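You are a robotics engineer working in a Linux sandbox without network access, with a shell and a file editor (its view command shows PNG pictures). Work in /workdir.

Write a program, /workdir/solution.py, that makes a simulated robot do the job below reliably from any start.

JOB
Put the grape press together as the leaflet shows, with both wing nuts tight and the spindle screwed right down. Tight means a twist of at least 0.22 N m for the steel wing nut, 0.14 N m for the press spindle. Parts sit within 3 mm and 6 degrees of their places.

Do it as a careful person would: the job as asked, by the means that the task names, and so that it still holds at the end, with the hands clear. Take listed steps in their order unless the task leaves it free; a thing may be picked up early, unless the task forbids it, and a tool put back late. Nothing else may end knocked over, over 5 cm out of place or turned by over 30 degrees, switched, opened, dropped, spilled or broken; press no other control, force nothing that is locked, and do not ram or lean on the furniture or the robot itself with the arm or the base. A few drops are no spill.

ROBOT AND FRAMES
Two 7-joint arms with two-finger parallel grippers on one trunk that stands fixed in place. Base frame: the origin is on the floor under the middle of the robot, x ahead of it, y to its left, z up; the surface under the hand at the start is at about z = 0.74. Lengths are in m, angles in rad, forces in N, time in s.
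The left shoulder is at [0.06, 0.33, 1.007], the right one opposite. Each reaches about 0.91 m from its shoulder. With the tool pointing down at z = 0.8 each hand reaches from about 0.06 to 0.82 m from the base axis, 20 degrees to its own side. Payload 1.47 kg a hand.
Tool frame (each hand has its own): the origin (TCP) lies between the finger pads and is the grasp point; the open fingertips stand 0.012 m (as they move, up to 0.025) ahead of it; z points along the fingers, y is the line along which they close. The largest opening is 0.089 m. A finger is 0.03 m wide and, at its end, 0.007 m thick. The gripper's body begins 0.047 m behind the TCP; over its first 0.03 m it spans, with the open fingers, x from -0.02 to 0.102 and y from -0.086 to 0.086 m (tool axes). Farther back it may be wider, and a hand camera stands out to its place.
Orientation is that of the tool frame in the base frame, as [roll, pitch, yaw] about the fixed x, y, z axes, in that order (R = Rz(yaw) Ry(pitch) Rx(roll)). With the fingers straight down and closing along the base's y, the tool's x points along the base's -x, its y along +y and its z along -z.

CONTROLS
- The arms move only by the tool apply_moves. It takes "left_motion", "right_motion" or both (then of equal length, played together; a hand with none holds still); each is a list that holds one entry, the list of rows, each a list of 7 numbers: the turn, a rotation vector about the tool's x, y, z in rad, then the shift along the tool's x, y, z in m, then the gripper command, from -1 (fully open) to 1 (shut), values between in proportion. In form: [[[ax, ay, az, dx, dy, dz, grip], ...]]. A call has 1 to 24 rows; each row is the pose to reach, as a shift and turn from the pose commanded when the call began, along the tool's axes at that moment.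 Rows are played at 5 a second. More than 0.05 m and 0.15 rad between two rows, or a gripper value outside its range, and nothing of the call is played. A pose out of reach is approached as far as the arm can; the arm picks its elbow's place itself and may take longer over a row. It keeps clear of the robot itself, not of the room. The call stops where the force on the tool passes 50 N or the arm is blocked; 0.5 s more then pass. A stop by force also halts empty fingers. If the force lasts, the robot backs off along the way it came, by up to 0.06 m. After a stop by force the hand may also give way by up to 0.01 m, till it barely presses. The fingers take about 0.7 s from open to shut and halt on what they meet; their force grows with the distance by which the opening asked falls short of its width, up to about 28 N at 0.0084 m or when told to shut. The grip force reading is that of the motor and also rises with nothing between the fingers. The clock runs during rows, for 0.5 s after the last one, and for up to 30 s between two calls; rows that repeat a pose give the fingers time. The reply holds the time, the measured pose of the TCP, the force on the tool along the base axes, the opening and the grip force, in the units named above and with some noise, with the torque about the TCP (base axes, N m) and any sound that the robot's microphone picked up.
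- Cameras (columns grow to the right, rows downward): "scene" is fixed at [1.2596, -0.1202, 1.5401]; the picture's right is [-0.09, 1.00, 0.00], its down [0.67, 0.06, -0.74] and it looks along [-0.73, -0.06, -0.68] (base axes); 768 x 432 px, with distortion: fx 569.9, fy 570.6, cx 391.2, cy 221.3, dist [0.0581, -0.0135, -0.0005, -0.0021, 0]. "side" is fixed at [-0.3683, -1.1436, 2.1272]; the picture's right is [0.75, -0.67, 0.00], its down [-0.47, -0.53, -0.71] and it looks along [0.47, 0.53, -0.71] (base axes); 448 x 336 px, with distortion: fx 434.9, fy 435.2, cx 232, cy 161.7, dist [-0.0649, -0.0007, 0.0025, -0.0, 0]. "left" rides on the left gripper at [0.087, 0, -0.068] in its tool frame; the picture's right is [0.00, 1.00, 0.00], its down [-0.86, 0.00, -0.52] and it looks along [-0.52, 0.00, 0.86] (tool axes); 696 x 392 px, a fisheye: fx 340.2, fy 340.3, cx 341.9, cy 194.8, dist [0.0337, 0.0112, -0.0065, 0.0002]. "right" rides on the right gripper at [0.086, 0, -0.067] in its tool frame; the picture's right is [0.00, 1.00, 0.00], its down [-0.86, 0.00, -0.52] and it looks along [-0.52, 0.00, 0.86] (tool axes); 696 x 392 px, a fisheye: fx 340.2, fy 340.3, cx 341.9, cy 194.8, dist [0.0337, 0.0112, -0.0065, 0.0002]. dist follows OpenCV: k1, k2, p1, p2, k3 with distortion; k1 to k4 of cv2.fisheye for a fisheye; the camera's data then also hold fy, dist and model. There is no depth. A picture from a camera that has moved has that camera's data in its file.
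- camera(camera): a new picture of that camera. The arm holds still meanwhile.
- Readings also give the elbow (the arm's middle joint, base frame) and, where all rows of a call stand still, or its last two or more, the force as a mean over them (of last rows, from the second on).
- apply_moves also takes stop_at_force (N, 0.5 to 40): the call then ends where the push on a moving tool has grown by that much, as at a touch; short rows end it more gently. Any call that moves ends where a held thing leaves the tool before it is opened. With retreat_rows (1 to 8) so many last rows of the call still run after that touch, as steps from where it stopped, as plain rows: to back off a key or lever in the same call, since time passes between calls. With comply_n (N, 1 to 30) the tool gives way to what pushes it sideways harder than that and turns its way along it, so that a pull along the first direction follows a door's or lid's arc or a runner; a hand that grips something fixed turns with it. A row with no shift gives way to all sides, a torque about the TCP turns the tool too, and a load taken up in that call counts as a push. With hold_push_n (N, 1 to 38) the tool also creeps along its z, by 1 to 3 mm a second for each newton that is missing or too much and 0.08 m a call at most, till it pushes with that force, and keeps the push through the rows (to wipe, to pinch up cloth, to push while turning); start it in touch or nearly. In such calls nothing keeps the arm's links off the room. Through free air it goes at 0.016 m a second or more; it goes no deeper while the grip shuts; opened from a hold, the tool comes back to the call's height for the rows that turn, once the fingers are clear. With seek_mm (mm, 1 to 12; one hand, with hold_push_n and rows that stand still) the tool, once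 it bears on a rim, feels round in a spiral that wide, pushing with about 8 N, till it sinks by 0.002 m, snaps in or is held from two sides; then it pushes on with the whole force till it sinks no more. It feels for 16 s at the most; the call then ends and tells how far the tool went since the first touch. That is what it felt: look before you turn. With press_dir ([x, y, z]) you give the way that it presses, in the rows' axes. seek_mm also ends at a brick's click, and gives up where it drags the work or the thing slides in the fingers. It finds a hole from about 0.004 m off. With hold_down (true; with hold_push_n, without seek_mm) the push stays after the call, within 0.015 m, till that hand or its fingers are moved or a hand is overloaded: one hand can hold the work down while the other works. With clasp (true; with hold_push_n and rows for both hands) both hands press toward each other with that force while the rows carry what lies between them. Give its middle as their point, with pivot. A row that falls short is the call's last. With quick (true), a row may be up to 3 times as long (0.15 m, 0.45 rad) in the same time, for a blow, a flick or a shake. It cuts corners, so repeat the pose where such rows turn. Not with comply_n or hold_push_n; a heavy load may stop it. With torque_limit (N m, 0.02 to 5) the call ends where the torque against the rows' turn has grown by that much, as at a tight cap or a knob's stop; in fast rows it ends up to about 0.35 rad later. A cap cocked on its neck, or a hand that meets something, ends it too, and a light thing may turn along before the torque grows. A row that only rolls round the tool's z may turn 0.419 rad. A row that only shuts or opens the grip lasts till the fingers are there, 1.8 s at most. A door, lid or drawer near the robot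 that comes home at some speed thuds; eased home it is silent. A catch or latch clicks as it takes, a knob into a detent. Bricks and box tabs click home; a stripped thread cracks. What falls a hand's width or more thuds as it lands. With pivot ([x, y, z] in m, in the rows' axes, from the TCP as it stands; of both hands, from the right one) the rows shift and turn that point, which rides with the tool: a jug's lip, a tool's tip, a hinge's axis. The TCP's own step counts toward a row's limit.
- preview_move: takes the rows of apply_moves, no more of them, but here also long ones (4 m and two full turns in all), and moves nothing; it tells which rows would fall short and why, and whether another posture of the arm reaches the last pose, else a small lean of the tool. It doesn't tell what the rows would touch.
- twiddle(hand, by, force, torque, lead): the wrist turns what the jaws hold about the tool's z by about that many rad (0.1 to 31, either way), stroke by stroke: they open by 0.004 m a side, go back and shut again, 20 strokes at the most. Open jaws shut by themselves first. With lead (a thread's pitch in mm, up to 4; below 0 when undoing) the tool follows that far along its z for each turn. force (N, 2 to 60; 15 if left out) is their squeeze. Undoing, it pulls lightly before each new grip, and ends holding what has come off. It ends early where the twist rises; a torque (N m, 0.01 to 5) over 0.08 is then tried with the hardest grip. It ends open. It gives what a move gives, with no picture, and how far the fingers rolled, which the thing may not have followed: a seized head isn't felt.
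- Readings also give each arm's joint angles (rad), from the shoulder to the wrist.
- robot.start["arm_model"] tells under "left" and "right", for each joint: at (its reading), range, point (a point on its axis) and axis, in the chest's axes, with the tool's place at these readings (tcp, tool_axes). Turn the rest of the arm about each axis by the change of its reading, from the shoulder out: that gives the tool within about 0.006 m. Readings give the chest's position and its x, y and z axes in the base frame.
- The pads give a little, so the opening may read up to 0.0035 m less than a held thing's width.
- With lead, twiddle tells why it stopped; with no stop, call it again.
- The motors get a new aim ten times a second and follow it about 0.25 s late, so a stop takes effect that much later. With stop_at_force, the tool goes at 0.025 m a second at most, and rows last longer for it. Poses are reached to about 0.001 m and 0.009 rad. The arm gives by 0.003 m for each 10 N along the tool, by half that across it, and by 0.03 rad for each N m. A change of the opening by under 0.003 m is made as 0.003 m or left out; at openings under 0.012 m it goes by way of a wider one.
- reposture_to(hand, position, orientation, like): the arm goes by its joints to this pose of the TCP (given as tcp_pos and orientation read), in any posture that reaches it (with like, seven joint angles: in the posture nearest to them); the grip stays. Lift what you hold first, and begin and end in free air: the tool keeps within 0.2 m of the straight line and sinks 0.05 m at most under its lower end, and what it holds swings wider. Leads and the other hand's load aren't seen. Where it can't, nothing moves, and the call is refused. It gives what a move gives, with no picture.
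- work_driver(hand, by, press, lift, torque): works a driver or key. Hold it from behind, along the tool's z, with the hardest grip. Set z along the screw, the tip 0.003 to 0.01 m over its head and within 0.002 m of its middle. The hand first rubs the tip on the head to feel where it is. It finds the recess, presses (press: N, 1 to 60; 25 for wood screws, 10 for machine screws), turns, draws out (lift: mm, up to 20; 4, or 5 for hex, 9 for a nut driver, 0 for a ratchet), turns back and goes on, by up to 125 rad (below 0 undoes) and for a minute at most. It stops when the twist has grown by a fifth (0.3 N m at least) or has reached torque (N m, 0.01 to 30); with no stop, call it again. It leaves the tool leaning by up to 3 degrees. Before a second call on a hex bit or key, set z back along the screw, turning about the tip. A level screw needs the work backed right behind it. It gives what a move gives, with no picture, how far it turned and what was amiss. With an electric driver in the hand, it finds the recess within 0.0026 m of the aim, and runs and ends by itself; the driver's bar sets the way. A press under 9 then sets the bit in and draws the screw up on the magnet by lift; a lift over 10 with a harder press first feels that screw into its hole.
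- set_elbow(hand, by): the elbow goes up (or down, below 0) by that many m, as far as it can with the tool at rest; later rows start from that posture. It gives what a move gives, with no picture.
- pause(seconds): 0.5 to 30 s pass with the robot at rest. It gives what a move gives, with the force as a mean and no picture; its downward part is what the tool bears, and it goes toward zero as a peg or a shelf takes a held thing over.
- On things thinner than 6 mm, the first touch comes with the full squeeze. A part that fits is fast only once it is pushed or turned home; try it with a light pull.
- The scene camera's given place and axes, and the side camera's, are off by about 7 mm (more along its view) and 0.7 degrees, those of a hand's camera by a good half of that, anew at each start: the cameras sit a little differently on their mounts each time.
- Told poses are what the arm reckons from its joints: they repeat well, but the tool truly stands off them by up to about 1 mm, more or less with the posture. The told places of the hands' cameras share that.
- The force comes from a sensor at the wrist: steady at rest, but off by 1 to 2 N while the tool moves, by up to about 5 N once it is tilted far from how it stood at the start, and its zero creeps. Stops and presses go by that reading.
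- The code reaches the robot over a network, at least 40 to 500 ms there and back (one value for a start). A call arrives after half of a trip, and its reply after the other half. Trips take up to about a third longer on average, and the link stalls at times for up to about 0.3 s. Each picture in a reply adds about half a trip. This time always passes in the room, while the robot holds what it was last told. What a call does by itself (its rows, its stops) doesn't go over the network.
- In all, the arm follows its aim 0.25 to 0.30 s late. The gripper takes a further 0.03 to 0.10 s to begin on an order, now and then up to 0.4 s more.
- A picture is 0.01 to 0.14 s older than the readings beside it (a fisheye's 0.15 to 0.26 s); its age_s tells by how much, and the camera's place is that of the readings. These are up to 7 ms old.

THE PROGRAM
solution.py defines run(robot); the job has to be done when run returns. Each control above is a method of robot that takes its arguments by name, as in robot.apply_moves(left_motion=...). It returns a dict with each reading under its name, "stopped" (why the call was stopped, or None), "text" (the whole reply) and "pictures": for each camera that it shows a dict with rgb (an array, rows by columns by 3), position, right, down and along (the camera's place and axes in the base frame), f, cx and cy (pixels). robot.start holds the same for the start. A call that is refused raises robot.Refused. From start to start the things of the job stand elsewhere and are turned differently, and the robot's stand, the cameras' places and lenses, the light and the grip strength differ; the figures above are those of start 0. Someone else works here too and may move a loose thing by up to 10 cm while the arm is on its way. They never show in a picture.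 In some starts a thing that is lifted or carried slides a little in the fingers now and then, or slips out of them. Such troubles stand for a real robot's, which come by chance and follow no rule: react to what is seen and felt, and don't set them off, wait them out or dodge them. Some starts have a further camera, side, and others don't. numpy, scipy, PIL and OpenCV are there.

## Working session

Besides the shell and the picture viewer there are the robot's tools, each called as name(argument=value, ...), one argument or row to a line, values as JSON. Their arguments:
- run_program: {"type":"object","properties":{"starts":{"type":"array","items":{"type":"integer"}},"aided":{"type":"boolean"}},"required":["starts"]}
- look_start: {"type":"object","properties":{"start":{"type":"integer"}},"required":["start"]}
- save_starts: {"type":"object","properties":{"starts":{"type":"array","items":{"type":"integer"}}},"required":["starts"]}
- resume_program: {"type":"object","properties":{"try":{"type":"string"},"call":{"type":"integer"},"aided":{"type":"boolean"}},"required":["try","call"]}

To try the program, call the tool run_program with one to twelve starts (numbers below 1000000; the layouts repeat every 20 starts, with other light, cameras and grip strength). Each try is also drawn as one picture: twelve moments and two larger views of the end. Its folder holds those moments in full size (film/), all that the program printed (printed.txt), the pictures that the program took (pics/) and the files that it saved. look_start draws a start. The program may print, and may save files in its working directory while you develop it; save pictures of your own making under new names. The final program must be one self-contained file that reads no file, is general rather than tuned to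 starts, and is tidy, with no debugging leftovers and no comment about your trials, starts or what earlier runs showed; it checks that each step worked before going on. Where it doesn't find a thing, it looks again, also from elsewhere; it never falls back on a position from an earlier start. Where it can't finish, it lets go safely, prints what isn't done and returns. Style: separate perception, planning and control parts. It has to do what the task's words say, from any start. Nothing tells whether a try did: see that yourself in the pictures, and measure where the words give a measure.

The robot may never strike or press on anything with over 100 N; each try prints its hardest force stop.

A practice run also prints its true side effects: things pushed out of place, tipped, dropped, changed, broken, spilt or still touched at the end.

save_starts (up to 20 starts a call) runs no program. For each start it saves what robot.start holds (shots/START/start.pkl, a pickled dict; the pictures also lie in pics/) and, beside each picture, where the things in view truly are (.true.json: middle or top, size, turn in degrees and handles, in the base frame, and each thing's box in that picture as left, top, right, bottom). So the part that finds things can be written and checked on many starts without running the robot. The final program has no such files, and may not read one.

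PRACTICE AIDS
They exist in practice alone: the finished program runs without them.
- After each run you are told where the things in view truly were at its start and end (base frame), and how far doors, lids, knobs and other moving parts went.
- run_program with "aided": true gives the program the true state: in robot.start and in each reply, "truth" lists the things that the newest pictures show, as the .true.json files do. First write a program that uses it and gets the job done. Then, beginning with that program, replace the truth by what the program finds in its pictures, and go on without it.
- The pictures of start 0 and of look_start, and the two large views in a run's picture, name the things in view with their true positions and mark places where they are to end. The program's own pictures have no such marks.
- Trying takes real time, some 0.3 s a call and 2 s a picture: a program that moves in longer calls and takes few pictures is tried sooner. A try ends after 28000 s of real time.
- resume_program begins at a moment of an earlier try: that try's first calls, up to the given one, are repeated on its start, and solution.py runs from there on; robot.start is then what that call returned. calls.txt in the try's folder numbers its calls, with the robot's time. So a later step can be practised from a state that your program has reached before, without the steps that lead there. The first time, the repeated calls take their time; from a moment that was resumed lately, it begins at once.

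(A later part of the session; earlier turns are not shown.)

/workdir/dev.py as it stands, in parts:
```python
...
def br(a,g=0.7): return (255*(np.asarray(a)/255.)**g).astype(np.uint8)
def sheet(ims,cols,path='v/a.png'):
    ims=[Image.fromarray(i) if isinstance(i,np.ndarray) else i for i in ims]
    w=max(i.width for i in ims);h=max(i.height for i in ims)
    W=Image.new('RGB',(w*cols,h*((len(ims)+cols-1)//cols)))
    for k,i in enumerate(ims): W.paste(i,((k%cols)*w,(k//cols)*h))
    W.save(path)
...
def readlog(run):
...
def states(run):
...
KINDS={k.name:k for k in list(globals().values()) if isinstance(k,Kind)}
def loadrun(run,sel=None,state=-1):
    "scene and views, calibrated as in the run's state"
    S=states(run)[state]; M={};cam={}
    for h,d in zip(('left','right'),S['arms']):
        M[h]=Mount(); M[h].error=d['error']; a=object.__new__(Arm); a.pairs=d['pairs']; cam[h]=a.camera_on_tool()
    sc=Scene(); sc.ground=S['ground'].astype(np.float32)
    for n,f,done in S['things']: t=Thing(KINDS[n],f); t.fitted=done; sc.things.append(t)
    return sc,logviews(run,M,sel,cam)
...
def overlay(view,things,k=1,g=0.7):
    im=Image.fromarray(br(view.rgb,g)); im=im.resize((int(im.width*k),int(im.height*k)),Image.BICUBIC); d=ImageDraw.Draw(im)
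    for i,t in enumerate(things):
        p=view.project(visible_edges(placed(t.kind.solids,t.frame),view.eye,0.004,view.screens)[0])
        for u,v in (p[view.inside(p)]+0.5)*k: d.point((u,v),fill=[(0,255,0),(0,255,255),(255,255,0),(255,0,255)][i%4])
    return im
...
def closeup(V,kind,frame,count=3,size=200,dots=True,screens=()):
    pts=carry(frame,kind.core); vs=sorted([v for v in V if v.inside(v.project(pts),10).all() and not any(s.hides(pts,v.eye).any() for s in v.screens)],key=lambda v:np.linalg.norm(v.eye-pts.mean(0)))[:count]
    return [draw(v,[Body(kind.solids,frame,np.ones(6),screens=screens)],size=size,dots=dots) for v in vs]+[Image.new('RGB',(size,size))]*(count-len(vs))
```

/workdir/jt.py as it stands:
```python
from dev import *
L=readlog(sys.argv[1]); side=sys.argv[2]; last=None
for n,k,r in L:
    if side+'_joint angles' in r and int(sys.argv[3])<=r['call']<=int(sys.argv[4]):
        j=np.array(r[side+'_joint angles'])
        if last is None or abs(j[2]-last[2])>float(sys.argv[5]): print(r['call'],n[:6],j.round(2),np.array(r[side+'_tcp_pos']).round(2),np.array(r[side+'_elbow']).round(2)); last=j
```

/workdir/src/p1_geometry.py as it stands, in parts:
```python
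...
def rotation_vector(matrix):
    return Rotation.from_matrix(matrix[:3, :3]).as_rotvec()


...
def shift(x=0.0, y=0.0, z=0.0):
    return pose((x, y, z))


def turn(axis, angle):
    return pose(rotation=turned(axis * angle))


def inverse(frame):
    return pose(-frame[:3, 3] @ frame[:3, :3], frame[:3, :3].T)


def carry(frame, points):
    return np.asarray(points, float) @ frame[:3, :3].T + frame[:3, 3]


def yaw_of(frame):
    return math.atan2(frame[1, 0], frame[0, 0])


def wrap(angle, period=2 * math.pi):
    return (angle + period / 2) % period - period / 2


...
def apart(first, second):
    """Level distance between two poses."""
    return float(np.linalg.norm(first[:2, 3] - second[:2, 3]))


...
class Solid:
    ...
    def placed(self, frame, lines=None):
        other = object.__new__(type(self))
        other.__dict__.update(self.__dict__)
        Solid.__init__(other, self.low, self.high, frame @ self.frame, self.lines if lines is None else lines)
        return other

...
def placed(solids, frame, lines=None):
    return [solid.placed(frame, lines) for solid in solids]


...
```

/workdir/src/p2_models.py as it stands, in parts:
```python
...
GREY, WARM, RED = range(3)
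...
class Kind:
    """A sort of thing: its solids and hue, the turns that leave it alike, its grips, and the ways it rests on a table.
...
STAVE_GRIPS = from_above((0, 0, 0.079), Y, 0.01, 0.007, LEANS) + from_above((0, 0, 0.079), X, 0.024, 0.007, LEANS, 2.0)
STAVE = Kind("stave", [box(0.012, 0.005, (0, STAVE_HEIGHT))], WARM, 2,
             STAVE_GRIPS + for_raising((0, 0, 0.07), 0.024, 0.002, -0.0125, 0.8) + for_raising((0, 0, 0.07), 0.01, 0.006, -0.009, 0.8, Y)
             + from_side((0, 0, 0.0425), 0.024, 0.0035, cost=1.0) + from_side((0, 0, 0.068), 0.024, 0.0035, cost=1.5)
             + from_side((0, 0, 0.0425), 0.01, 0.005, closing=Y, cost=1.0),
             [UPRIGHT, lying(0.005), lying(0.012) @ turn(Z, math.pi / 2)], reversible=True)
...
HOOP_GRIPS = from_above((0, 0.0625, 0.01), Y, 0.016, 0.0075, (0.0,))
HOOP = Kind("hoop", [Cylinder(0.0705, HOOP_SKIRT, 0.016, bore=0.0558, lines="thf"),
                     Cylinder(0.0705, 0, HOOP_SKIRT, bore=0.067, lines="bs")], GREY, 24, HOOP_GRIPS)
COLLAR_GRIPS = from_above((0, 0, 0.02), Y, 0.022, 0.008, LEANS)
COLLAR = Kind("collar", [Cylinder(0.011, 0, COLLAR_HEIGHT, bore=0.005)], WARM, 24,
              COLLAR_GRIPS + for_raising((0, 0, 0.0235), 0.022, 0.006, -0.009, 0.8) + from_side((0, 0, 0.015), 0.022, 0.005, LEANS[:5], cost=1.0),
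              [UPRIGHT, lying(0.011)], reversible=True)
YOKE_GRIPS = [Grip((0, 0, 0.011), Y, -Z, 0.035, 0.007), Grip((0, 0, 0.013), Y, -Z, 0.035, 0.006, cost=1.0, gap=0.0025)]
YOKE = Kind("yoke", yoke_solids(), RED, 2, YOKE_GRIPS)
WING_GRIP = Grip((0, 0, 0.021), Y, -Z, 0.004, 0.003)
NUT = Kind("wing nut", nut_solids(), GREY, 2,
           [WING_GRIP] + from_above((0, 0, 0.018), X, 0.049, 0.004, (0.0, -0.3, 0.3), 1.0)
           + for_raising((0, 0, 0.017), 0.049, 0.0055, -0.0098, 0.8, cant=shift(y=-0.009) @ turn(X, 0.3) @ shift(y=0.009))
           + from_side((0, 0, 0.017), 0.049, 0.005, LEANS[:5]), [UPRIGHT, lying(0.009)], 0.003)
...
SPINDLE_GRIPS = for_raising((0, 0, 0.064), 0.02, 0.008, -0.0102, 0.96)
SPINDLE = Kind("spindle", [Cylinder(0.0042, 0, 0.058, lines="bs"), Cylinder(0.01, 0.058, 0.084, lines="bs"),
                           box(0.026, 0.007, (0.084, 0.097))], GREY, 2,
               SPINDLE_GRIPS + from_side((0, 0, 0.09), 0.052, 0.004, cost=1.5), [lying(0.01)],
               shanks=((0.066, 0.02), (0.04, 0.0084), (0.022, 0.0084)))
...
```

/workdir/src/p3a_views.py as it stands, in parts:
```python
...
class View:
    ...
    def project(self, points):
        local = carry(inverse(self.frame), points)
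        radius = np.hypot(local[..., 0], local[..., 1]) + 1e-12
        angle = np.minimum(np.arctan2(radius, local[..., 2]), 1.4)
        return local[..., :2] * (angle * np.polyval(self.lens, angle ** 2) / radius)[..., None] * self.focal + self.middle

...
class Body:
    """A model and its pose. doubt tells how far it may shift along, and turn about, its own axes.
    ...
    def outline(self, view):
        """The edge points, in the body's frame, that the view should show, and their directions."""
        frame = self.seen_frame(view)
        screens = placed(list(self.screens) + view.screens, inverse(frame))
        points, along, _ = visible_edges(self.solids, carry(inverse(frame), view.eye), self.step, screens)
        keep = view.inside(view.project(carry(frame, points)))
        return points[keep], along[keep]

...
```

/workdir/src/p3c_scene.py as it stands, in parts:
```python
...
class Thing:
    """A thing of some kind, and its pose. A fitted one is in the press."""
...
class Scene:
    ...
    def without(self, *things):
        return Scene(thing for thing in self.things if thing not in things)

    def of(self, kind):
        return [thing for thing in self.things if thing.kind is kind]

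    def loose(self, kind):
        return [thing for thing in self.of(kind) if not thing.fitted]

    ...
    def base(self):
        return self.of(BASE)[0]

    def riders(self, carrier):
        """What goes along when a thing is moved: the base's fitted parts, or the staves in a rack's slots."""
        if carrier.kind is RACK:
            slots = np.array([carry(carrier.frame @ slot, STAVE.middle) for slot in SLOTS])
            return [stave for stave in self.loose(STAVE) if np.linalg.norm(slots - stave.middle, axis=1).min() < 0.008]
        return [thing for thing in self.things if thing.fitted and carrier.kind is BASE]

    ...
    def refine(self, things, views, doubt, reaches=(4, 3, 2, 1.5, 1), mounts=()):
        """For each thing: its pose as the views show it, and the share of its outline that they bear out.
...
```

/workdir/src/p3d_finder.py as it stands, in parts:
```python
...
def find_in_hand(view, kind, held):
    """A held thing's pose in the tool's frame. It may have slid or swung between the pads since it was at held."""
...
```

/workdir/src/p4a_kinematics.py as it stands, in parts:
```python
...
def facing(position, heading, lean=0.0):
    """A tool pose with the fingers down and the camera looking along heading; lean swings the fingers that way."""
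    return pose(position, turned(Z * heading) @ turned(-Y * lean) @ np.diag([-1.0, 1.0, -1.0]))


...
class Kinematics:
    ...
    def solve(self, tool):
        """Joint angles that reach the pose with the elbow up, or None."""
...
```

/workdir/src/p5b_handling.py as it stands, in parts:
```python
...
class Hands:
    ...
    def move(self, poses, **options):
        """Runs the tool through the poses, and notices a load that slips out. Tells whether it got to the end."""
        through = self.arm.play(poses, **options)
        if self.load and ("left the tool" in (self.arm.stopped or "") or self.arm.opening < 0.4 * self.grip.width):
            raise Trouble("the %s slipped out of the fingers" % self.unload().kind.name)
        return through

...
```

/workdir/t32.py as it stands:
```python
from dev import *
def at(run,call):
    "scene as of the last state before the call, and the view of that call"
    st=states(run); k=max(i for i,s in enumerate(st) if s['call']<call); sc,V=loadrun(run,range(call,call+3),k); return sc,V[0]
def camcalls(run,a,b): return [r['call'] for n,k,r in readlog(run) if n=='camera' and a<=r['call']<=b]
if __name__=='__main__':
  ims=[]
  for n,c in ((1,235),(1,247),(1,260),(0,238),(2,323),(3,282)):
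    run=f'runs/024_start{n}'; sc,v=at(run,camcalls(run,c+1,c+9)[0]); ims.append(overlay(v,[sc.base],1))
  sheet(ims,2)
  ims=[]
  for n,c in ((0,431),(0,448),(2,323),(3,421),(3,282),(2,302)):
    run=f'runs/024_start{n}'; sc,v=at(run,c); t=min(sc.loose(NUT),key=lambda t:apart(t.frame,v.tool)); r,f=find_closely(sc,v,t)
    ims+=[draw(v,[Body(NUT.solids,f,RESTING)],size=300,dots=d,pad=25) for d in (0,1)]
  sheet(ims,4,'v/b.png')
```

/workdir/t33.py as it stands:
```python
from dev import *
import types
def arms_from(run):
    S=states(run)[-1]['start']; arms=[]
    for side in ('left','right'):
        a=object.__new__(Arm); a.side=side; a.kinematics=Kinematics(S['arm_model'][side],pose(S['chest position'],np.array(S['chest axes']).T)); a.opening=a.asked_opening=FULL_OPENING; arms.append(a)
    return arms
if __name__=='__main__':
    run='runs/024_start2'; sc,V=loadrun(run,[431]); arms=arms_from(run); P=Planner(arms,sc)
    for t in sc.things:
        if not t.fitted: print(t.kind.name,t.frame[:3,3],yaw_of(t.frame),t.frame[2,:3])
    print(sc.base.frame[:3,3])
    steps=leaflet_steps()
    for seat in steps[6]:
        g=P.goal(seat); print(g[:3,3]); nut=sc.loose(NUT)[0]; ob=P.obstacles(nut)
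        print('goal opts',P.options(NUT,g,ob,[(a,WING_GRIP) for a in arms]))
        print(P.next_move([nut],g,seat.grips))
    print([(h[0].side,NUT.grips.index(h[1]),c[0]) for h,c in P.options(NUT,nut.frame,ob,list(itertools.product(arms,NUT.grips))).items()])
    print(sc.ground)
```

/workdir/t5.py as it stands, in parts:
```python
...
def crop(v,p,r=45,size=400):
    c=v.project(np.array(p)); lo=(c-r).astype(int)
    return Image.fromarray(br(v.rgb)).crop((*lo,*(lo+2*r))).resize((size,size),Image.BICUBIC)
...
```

View /workdir/runs/024_start2/film.png

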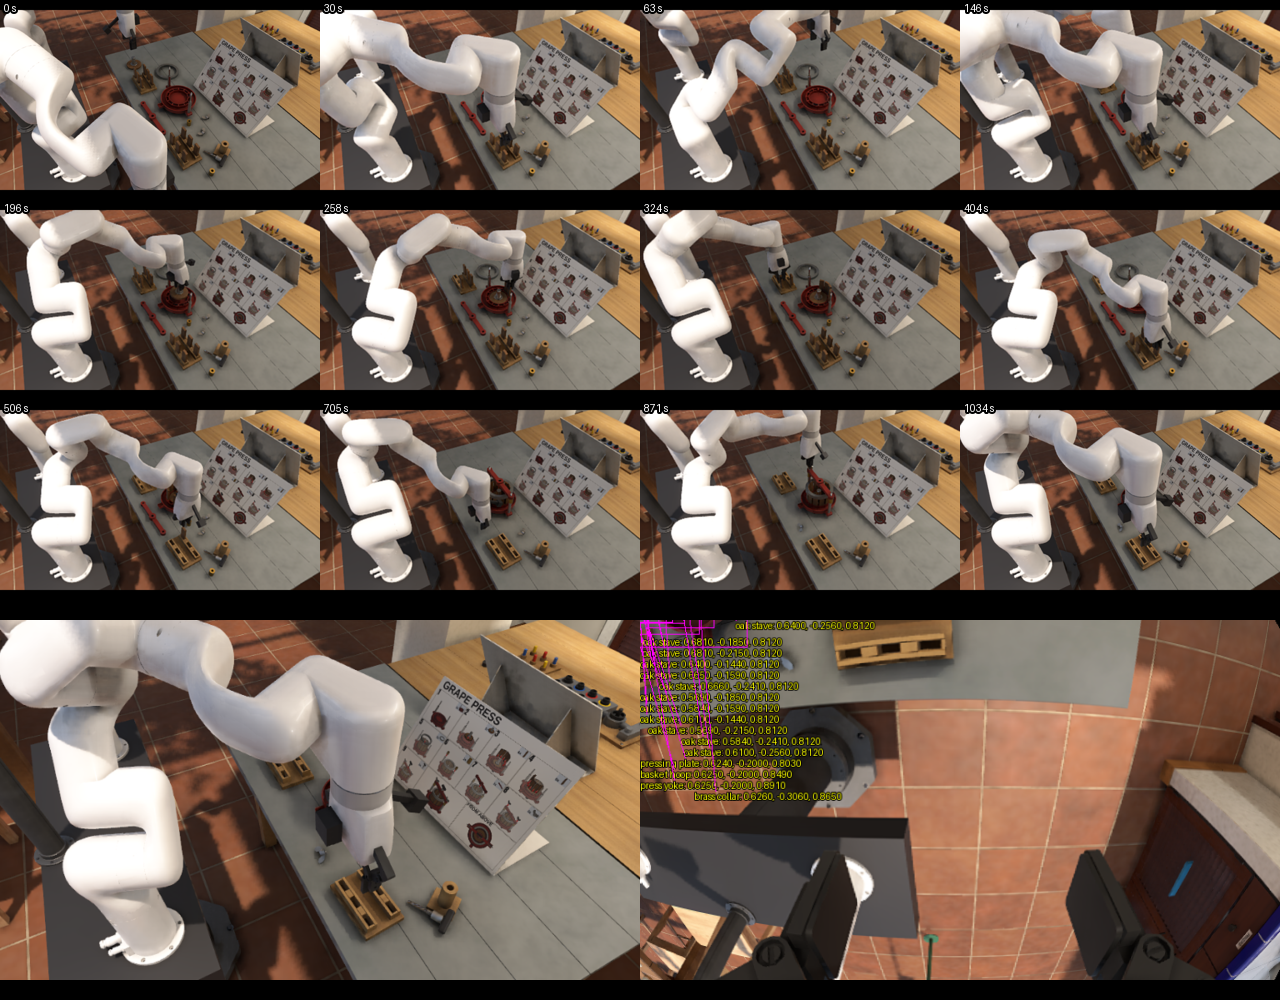

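```bash
cd /workdir && grep -n -i "wing nut\|located\|TROUBLE\|set down" runs/024_start2/notes.txt | head -30; cat > t34.py <<'EOF'
from t32 import *
run='runs/024_start2'
cs=camcalls(run,270,330); print(cs)
sc,V=loadrun(run,cs); nut=sc.loose(NUT)[0]
ims=closeup(V,NUT,nut.frame,4,300,False)+closeup(V,NUT,nut.frame,4,300,True)
sheet(ims,4)
EOF
python3 t34.py
```

```text
11:  stock wing nut 0.49 [ 0.634 -0.436  0.749] -2.79 [ 0.  1. -0.]
12:  stock wing nut 0.46 [ 0.703 -0.37   0.749] -3.11 [ 0.  1. -0.]
134:  located wing nut 0.52 [ 0.634 -0.436  0.75 ] up [ 0.021 -0.999  0.024] was [ 0.634 -0.436  0.749] t 653.5
135:  located wing nut 0.55 [ 0.702 -0.369  0.749] up [-0.  1.  0.] was [ 0.703 -0.37   0.749] t 681.3
136:  take wing nut right grip 6 cost 10.1 rating 0.42 moved [-0.182  0.341 -0.   ] t 693.0 j3 1.8 call 272
140:    set down gap 0.0009 [-0.2  0.5  0.1]
141:  take wing nut left grip 4 cost 5.6 rating 0.57 moved [ 1.87   0.348 -0.   ] t 727.2 j3 0.7 call 285
144:TROUBLE the wing nut slipped out of the fingers call 288
145:  located wing nut 0.44 [ 0.476 -0.308  0.754] up [ 0.017  0.889 -0.457] was [ 0.484 -0.31   0.776] t 763.4
146:  take wing nut right grip 8 cost 10.4 rating 0.37 moved [ 0.176 -0.161 -0.   ] t 779.3 j3 1.7 call 302
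149:    set down gap 0.0010 [-0.4  0.4  1.9]
150:  take wing nut right grip 4 cost 5.5 rating 0.68 moved [-4.043  0.049  0.   ] t 804.8 j3 2.3 call 313
153:    set down gap 0.0013 [-0.8 -0.3  2.9]
154:  take wing nut right grip 0 cost 0.0 rating 0.39 moved [-0.829  0.441  0.   ] t 827.4 j3 1.9 call 323
185:TROUBLE no grip reaches the wing nut call 431
186:TROUBLE no grip reaches the wing nut call 432
187:TROUBLE no grip reaches the wing nut call 432
188:TROUBLE no grip reaches the wing nut call 432
189:TROUBLE no grip reaches the wing nut call 432
190:TROUBLE no grip reaches the wing nut call 432
191:TROUBLE no grip reaches the wing nut call 432
[272, 277, 285, 295, 297, 299, 302, 308, 313, 318, 323, 328]
```

View /workdir/v/a.png

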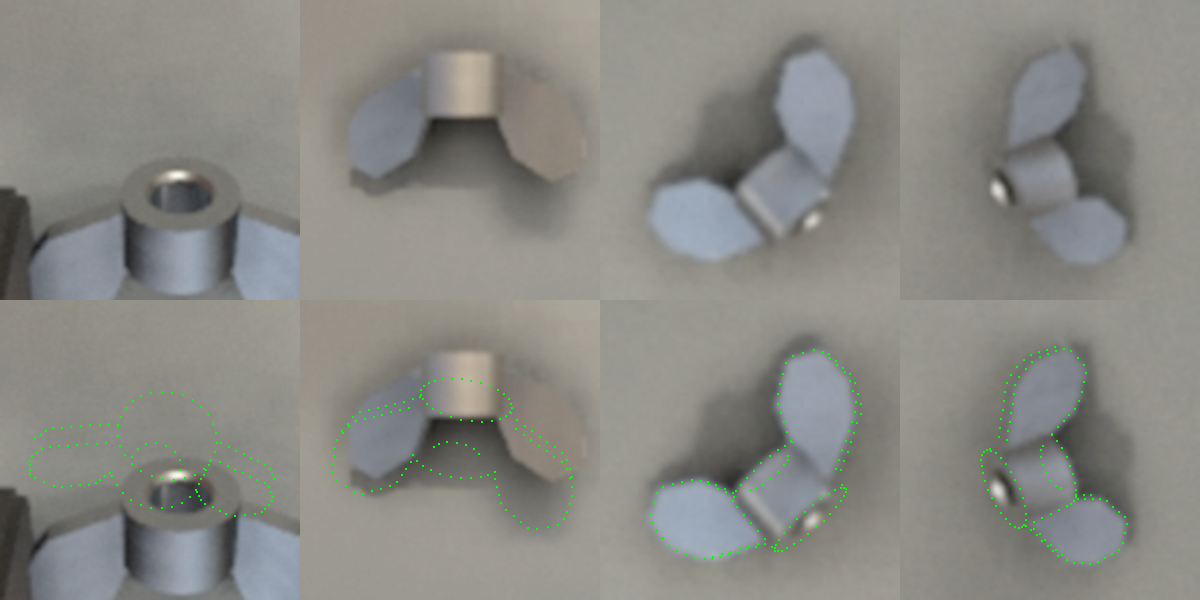

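```bash
cd /workdir && cat > t35.py <<'EOF'
from t33 import *
run='runs/024_start1'; arms=arms_from(run)
for a in arms: print(a.side,a.kinematics.range.T.round(2).tolist(),a.kinematics.sense, a.kinematics.axes[6]@a.kinematics.tool[:3,2])
k=arms[1].kinematics
for z in (.76,.85,.95,1.05,1.15):
    print(z,[None if (j:=k.solve(facing((.06+r,-.33,z),math.pi))) is None else round(j[1],2) for r in np.arange(.3,.75,.05)])
EOF
python3 t35.py; python3 jt.py runs/024_start2 right 0 430 0.3 | head -60
```

```text
left [[-3.05, -2.02, -3.05, -0.05, -3.05, -1.66, -3.05], [3.05, 2.06, 3.05, 3.16, 3.05, 3.11, 3.05]] -1.0 -1.000000004999
right [[-3.05, -2.02, -3.05, -0.05, -3.05, -1.66, -3.05], [3.05, 2.06, 3.05, 3.16, 3.05, 3.11, 3.05]] 1.0 1.0000024649960604
0.76 [np.float64(-0.06), np.float64(0.07), np.float64(0.2), np.float64(0.32), np.float64(0.44), np.float64(0.56), np.float64(0.7), np.float64(0.86), np.float64(1.09)]
0.85 [np.float64(-0.39), np.float64(-0.21), np.float64(-0.05), np.float64(0.1), np.float64(0.25), np.float64(0.4), np.float64(0.55), np.float64(0.73), np.float64(0.99)]
0.95 [np.float64(-0.58), np.float64(-0.39), np.float64(-0.21), np.float64(-0.05), np.float64(0.12), np.float64(0.28), np.float64(0.46), np.float64(0.67), None]
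1.05 [np.float64(-0.62), np.float64(-0.44), np.float64(-0.27), np.float64(-0.1), np.float64(0.07), np.float64(0.25), np.float64(0.46), np.float64(0.78), None]
1.15 [np.float64(-0.55), np.float64(-0.39), np.float64(-0.23), np.float64(-0.06), np.float64(0.13), np.float64(0.34), None, None, None]
0 start [-1.04 -0.26 -0.02  2.15 -0.    1.25  2.08] [ 0.26 -0.68  1.02] [ 0.05 -0.31  1.3 ]
26 apply_ [ 0.07  0.19  0.32  1.59 -0.06  1.37  1.97] [ 0.56 -0.15  1.05] [ 0.16 -0.31  1.29]
34 apply_ [-0.97  0.22  0.74  1.62 -0.15  1.37 -1.79] [ 0.56 -0.49  1.04] [ 0.15 -0.39  1.29]
41 apply_ [-0.02  0.42  0.31  1.57 -0.14  1.18  2.19] [ 0.63 -0.2   0.95] [ 0.22 -0.32  1.25]
43 apply_ [-0.32  0.45  0.68  1.61 -0.3   1.18  0.19] [ 0.62 -0.2   0.95] [ 0.23 -0.35  1.25]
45 apply_ [-0.56  0.62  1.03  1.56 -0.55  1.27 -1.77] [ 0.63 -0.2   0.95] [ 0.25 -0.39  1.23]
48 apply_ [-1.43 -0.33  0.71  1.96  0.22  1.44 -0.77] [ 0.4  -0.55  1.08] [ 0.09 -0.27  1.3 ]
59 apply_ [-1.77 -1.06  2.17  1.16  0.95  1.14 -0.53] [0.53 0.21 0.86] [ 0.16 -0.07  1.12]
69 apply_ [-1.84 -0.75  1.86  1.91  0.95  0.94 -0.62] [ 0.62 -0.2   0.89] [ 0.16 -0.14  1.21]
140 apply_ [-2.03 -1.13  1.4   2.23  1.04  1.25  0.41] [ 0.47 -0.52  0.9 ] [ 0.22 -0.12  1.14]
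147 apply_ [-1.72 -0.98  1.75  1.88  1.15  1.09 -0.62] [ 0.61 -0.14  0.87] [ 0.15 -0.09  1.16]
162 apply_ [-2.02 -1.03  1.38  2.21  1.03  1.4   0.43] [ 0.47 -0.47  0.9 ] [ 0.21 -0.13  1.17]
167 apply_ [-1.81 -0.75  1.74  1.65  0.75  1.4  -0.94] [ 0.58 -0.16  0.97] [ 0.16 -0.14  1.21]
185 apply_ [-1.86 -1.05  1.34  2.26  1.03  1.4   0.52] [ 0.47 -0.42  0.9 ] [ 0.18 -0.11  1.16]
190 apply_ [-1.76 -0.59  1.76  1.75  0.61  1.32 -1.45] [ 0.57 -0.19  0.98] [ 0.14 -0.17  1.25]
203 apply_ [-1.79 -1.02  1.44  1.74  1.    1.6   0.88] [ 0.57 -0.22  0.97] [ 0.16 -0.1   1.17]
209 apply_ [-2.14 -1.29  1.91  0.98  1.15  1.46  0.52] [ 0.67 -0.01  0.82] [ 0.26 -0.12  1.07]
256 apply_ [-2.25 -1.04  1.58  1.55  1.04  1.57  0.68] [ 0.63 -0.37  0.95] [ 0.26 -0.17  1.15]
261 apply_ [-2.49 -0.7   2.04  1.61  0.65  1.25 -2.51] [ 0.63 -0.43  0.92] [ 0.25 -0.24  1.22]
263 apply_ [-2.47 -1.06  1.73  1.28  1.03  1.58  0.4 ] [ 0.68 -0.38  0.94] [ 0.3  -0.21  1.14]
268 apply_ [-2.61 -0.91  2.12  1.21  0.75  1.4  -2.47] [ 0.71 -0.36  0.92] [ 0.3  -0.24  1.17]
270 apply_ [-2.51 -1.08  1.77  1.16  1.05  1.6   0.24] [ 0.7  -0.36  0.94] [ 0.3  -0.22  1.14]
282 apply_ [-1.87 -0.56  0.98  1.95  0.46  1.53 -0.99] [ 0.4  -0.55  1.08] [ 0.14 -0.22  1.27]
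296 apply_ [-1.54 -1.02  1.28  2.26  0.97  1.42 -0.76] [ 0.47 -0.31  0.92] [ 0.1  -0.09  1.17]
301 apply_ [-2.2  -1.31  1.66  1.79  1.28  1.26  0.42] [ 0.63 -0.42  0.82] [ 0.27 -0.13  1.08]
306 apply_ [-1.88 -1.25  2.03  0.99  1.23  1.31 -1.07] [0.55 0.2  0.82] [ 0.19 -0.07  1.08]
327 apply_ [-1.97 -1.04  1.64  1.28  1.05  1.66 -0.11] [ 0.63 -0.09  0.97] [ 0.21 -0.11  1.15]
```

```bash
cd /workdir && grep -h "went since" runs/024_start*/notes.txt | sed 's/apply_moves stopped in row//' | cut -c1-12,85-200; cat > t36.py <<'EOF'
from t32 import *
import re
for n in map(int,sys.argv[1:]):
    run=f'runs/024_start{n}'; st=states(run); L=readlog(run); cams=[r['call'] for nm,k,r in L if nm=='camera']
    takes=[(l.split()[1],int(l.split()[-1])) for l in open(run+'/notes.txt') if l.startswith('  take')]
    b0=[f for k,f,d in st[0]['things'] if k=='base'][0]; print('start',n,b0[:3,3])
    for name,c in takes[8:]:
        try: c2=[x for x in cams if x>c][0]; sc,v=at(run,c2)
        except Exception as e: continue
        if apart(v.tool,sc.base.frame)>.14 or v.tool[2,3]<.86: continue
        kind={'wing':NUT}.get(name) or KINDS[name]; t=min(sc.loose(kind),key=lambda t:apart(t.frame,at(run,c)[1].tool)); sc.things.remove(t)
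        g={STAVE:STAVE_GRIPS,HOOP:HOOP_GRIPS,COLLAR:COLLAR_GRIPS,YOKE:YOKE_GRIPS,NUT:[WING_GRIP],SPINDLE:SPINDLE_GRIPS}[kind][0]
        v.screens+=placed(kind.solids,v.tool@inverse(g.tool))
        sc.move(sc.base,b0); base=sc.base
        D=(0.002, 0.002, 0.0003, 0, 0, 0.005)
        f,s=sc.refine([base],[v],D,(3,2,1.5,1))[0]; out='%8s base %.2f %s %.4f'%(name,s,(1000*(f-b0)[:3,3]).round(1),wrap(yaw_of(f)-yaw_of(b0)))
        parts=[base,*sc.riders(base)]
        W=Thing(Kind('w',[so for p in parts for so in placed(p.kind.solids,inverse(base.frame)@p.frame)],RED),base.frame); s2=sc.without(*parts); s2.things.append(W)
        f,s=s2.refine([W],[v],D,(3,2,1.5,1))[0]; out+='  whole %.2f %s %.4f'%(s,(1000*(f-b0)[:3,3]).round(1),wrap(yaw_of(f)-yaw_of(b0)))
        print(out,flush=True)
EOF
(python3 t36.py 1 2 > /tmp/o1 2>&1 &); python3 t36.py 3 0; sleep 5; cat /tmp/o1
```

```text
  [455]  2 (nt since the first touch': [-0.0028, 0.0012, -0.0072]}
  [102] appl, -0.0005]}
  [116]  2 (nt since the first touch': [-0.0005, 0.0008, -0.0168]}
  [141]  2 (nt since the first touch': [-0.0004, -0.0006, -0.0167]}
  [165]  2 (nt since the first touch': [-0.0003, -0.0013, -0.0124]}
  [254]  2 (nt since the first touch': [-0.0014, -0.0013, -0.0001]}
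  [267] appl-0.0001]}
  [330]  2 (nt since the first touch': [-0.0007, -0.0002, -0.0073]}
  [246]  2 (nt since the first touch': [-0.0019, -0.0004, -0.0001]}
  [289]  2 (nt since the first touch': [-0.0006, 0.0, -0.0071]}
  [428]  2 (nt since the first touch': [-0.0003, -0.0002, -0.0071]}
  [554]  2 (nt since the first touch': [0.0002, 0.0025, -0.0436]}
start 3 [ 0.5246 -0.2008  0.74  ]
   stave base 0.88 [-0.1 -0.3 -0. ] -0.0004  whole 0.87 [-0.  -0.3 -0.1] -0.0016
   stave base 0.84 [ 0.1 -0.1 -0.5] 0.0008  whole 0.85 [ 0.2 -0.1 -0.7] -0.0027
   stave base 0.86 [-0.3 -0.4 -0.2] 0.0000  whole 0.85 [-0.2 -0.3 -0.3] -0.0021
   stave base 0.84 [-0.4 -0.1 -0.9] 0.0015  whole 0.86 [-0.3  0.  -1.2] -0.0012
   stave base 0.83 [ 0.  -0.4 -0.3] -0.0065  whole 0.86 [ 0.1 -0.3 -0.4] -0.0020
    hoop base 0.82 [ 0.1  0.3 -0.4] 0.0008  whole 0.83 [ 0.2  0.4 -0.7] -0.0047
  collar base 0.85 [0.1 0.2 0.2] 0.0012  whole 0.83 [0.1 0.  0.7] -0.0001
  collar base 0.83 [-0.2  0.1 -0.4] 0.0035  whole 0.82 [-0.1 -0.  -0.8] -0.0039
    yoke base 0.81 [-0.3 -0.2 -0.1] -0.0060  whole 0.82 [-0.2 -0.5  0.1] -0.0002
    wing base 0.83 [-0.2  0.   0.3] 0.0024  whole 0.77 [-0.2 -0.2  0.4] -0.0033
    wing base 0.80 [-0.4 -0.2  0.1] -0.0002  whole 0.74 [-0.3 -0.2 -0.4] -0.0072
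 spindle base 0.90 [-0.6 -0.6 -0.1] -0.0011  whole 0.80 [-0.2 -0.9  0. ] -0.0088
start 0 [ 0.5753 -0.2004  0.74  ]
   stave base 0.88 [ 0.1 -0.1 -0.2] -0.0011  whole 0.87 [ 0.2 -0.  -0.3] 0.0003
   stave base 0.86 [ 0.2 -0.2  0.1] -0.0021  whole 0.85 [ 0.3 -0.2 -0.1] -0.0013
   stave base 0.85 [-0.1 -0.4 -0.3] -0.0023  whole 0.85 [ 0.  -0.3 -0.6] 0.0012
   stave base 0.87 [ 0.1 -0.1 -0.1] -0.0006  whole 0.85 [ 0.3 -0.1 -0.5] 0.0008
   stave base 0.85 [ 0.2 -0.  -0.1] -0.0023  whole 0.86 [ 0.3 -0.1 -0.4] 0.0005
    hoop base 0.70 [-1.8  1.5  0. ] 0.0016  whole 0.53 [-0.6 -0.3  0.4] -0.0001
  collar base 0.72 [-1.6  1.6 -0.2] 0.0045  whole 0.64 [0.6 1.1 0.2] -0.0017
  collar base 0.46 [-0.  -0.  -0.6] -0.0158  whole 0.62 [ 0.3  1.  -0.1] -0.0134
    yoke base 0.53 [ 0.1 -0.5 -0.1] -0.0005  whole 0.63 [ 0.5  0.7 -0. ] 0.0001
    wing base 0.77 [-1.6  1.8  0.1] 0.0000  whole 0.59 [0.4 1.3 0.3] -0.0048
    wing base 0.44 [ 0.1  0.7 -0.6] -0.0130  whole 0.66 [-1.   1.8 -0.5] -0.0165
start 1 [ 0.6739 -0.0984  0.74  ]
   stave base 0.85 [-0.5 -0.3 -0.3] -0.0016  whole 0.84 [-0.7 -0.3 -0.5] -0.0004
   stave base 0.84 [ 0.1 -0.2 -0.5] -0.0011  whole 0.83 [-0.  -0.2 -0.7] -0.0012
   stave base 0.83 [ 0.1  0.1 -0.3] -0.0055  whole 0.85 [-0.1 -0.1 -0.5] -0.0001
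   stave base 0.77 [ 0.2 -0.5 -1.2] -0.0019  whole 0.81 [ 0.2 -0.5 -1.7] -0.0001
   stave base 0.83 [ 0.8 -0.4 -1.3] -0.0027  whole 0.82 [ 0.7 -0.4 -1.8] -0.0001
    hoop base 0.86 [ 1.5 -0.9 -1.1] -0.0017  whole 0.83 [ 1.4 -1.1 -1.4] 0.0021
  collar base 0.85 [-0.2  0.1  0.1] -0.0037  whole 0.82 [-0.1 -0.  -0. ] -0.0019
  collar base 0.85 [ 0.2  0.  -0.8] 0.0038  whole 0.82 [ 0.4  0.1 -1.4] 0.0057
    yoke base 0.79 [ 0.   0.  -0.4] -0.0049  whole 0.82 [ 0.4 -0.6 -0.1] -0.0123
    wing base 0.82 [ 0.1 -1.  -0.7] -0.0038  whole 0.78 [ 0.4 -1.3 -1.6] -0.0016
start 2 [ 0.6249 -0.1997  0.74  ]
   stave base 0.84 [-0.2  0.1 -0.2] -0.0034  whole 0.84 [-0.3 -0.  -0.2] -0.0042
   stave base 0.83 [-0.5  0.   0.3] -0.0046  whole 0.80 [-0.6  0.1  0.2] -0.0040
   stave base 0.80 [-0.2 -0.2 -0.2] -0.0012  whole 0.82 [-0.3 -0.2 -0.3] -0.0031
   stave base 0.84 [-0.4 -0.3  0.1] -0.0025  whole 0.83 [-0.4 -0.3 -0.1] -0.0023
   stave base 0.81 [-0.4  0.2 -0.2] -0.0032  whole 0.84 [-0.5  0.2 -0.4] -0.0035
    hoop base 0.81 [-0.3  0.1 -0.1] -0.0019  whole 0.81 [-0.3  0.1 -0.2] -0.0034
  collar base 0.79 [-0.4 -0.1  0.2] -0.0009  whole 0.77 [-0.2 -0.   0.3] -0.0005
  collar base 0.82 [-0.3 -0.1 -0.3] -0.0009  whole 0.78 [-0.1 -0.1 -0.3] -0.0042
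    yoke base 0.80 [-0.4  0.1  0. ] -0.0037  whole 0.75 [-0.2  0.   0. ] -0.0079
    wing base 0.77 [-0.3  0.1  0.3] 0.0020  whole 0.76 [-0.1  0.   0.4] -0.0029
```

```bash
cd /workdir && tail -22 runs/024_start3/notes.txt | cut -c1-220; cat > t37.py <<'EOF'
from t32 import *
run='runs/024_start3'; cs=camcalls(run,515,560); print(cs); ims=[]
for c in cs[-4:]:
    sc,v=at(run,c); t=sc.loose(SPINDLE)[0]
    res=[(find_in_hand(v,SPINDLE,inverse(g.tool)),g) for g in SPINDLE.grips]; (s,f),g=max(res,key=lambda r:r[0][0]); print(c,s,SPINDLE.grips.index(g),1000*(f-inverse(g.tool))[:3,3],rotation_vector(f@g.tool))
    ims.append(overlay(v,[Thing(SPINDLE,v.tool@f),sc.of(YOKE)[0]],1))
sheet(ims,2)
EOF
python3 t37.py
```

```text
    stroke 10 h 0.0018 w 0.0040 [ 0.2  0.1 -0.2] [-0.02  0.01  0.03] j7 1.25 True
    stroke 11 h 0.0011 w 0.0040 [-0.2 -0.3  0.1] [ 0.02 -0.02  0.01] j7 1.25 True
  [520] apply_moves stopped in row 17 (right hand): the torque grew by the amount asked; t 
    stroke 12 h 0.0005 w 0.0040 [-0.2  0.5  0.4] [-0.02 -0.09 -0.1 ] j7 0.16 False
      twist 0.11 j7 0.27 w 0.0040
      twist 0.14 j7 0.39 w 0.0040
      twist 0.25 j7 0.50 w 0.0040
      twist 0.31 j7 0.55 w 0.0043
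      twist 0.36 j7 0.57 w 0.0043
    seated? 0.65 [ 0.018 -0.086  1.016] [0.001 0.001 2.627]
  located spindle 0.56 [ 0.544 -0.621  0.75 ] up [ 0.183  0.983 -0.017] was [ 0.544 -0.62   0.757] t 1118.5
  take spindle right grip False cost 7.0 rating 0.60 moved [-1.152  0.766 -0.   ] t 1133.8 j3 0.1 call 536
    pinch gap 0.0002 width 0.0196 [ 1.08 -0.49  0.89]
    in hand 0.76 [-2.139 -1.355 20.047] [ 0.002 -0.217 -0.02 ]
    set down gap 0.0009 [ 1.9 -0.4  1.5]
  take spindle right grip 0 cost 1.9 rating 0.62 moved [-2.323 -3.04   0.   ] t 1159.2 j3 -0.3 call 547
    pinch gap 0.0011 width 0.0199 [ 2.57 -0.87  2.12]
    in hand 0.70 [ 7.501  0.692 -4.188] [0.001 0.15  0.024]
    base 0.91 [-0.18  -0.353 -0.063]
  [553] apply_moves stopped in row 7 (right hand): the force on the tool changed by as muc 
    lowered gap 0.0381 [ 1.2 -1.3  1.5]
  [554] apply_moves stopped in row 2 (right hand): it sank and bears again, or is held fro {'the right tool went since the first touch': [0.0002, 0.0025, -0.0436]}
[528, 530, 532, 534, 536, 542, 547, 552]
536 0.31851851851851853 0 [ 0.0114 -0.3335 -0.0945] [ 0.0001  0.0015 -0.0124]
542 0.46515151515151515 0 [ 9.7403 -0.5623 -6.6183] [-0.0009  0.2021 -0.0193]
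547 0.5523809523809524 1 [-2.2589  0.2472 -2.0371] [-0.     -0.03   -0.0089]
552 0.6877049180327869 0 [ 6.227   0.6357 -3.2485] [0.0015 0.1346 0.0235]
```

View /workdir/v/a.png

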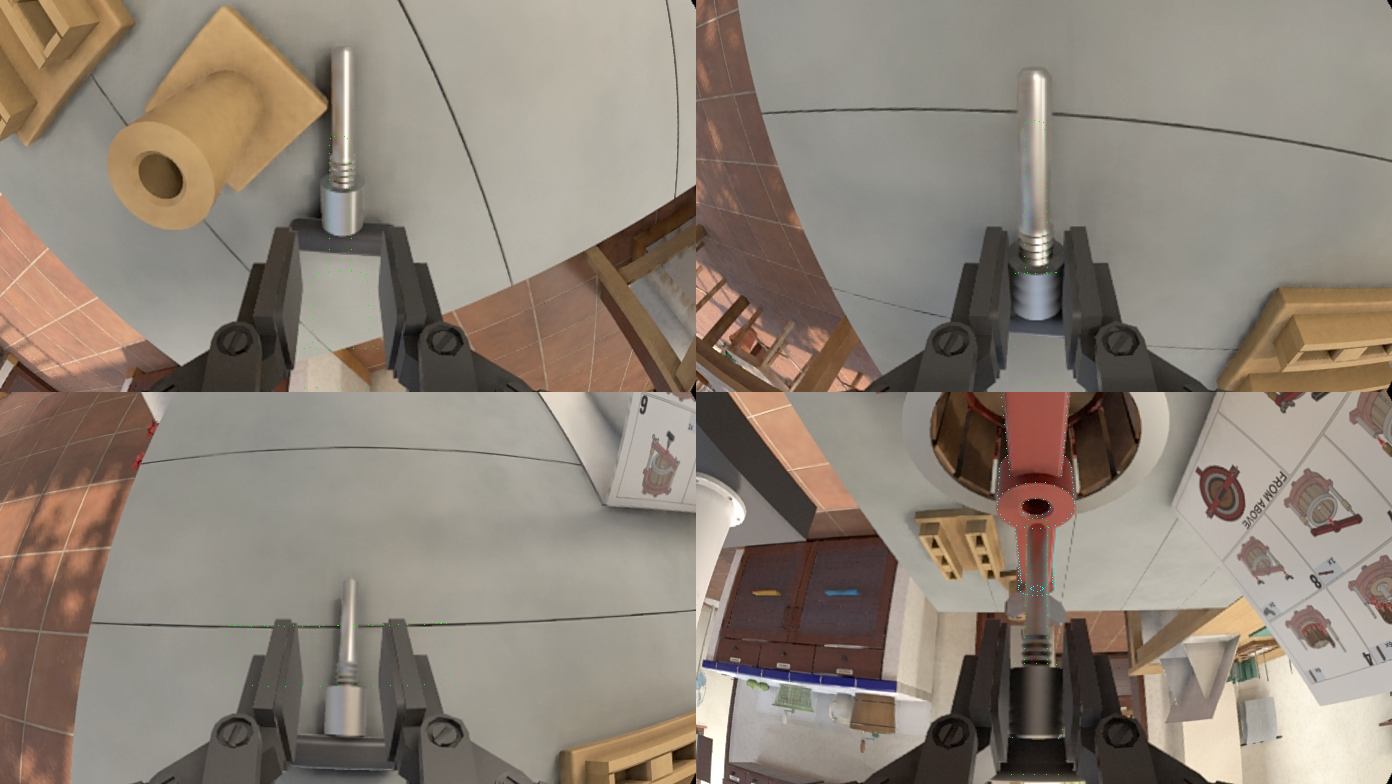

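```bash
cd /workdir && cat > t37.py <<'EOF'
from t32 import *
run='runs/024_start3'; sc,v=at(run,552); g=SPINDLE.grips[0]; ims=[]; pads=shift(z=0.018)
base=Image.fromarray(br(v.rgb,.6)).crop((290,90,390,360)).resize((300,810),Image.BICUBIC); ims=[base]
for sw in (0,.07,.15,.23):
    f=pads@turn(Y,sw)@inverse(pads)@inverse(g.tool); im=base.copy(); d=ImageDraw.Draw(im)
    b=Body(SPINDLE.solids,f,np.ones(6),in_hand=True,step=.0015)
    for u,w in (v.project(carry(v.tool@f,b.outline(v)[0]))-(290,90)+.5)*3: d.rectangle((u-.5,w-.5,u+.5,w+.5),fill=(0,255,0))
    ims.append(im)
sheet(ims,5)
print(carry(inverse(g.tool),[[0,0,.058],[0,0,.064],[0,0,.074]]))
EOF
python3 t37.py
```

```text
[[-0.0068  0.      0.0219]
 [-0.0102  0.      0.017 ]
 [-0.0159  0.      0.0088]]
```

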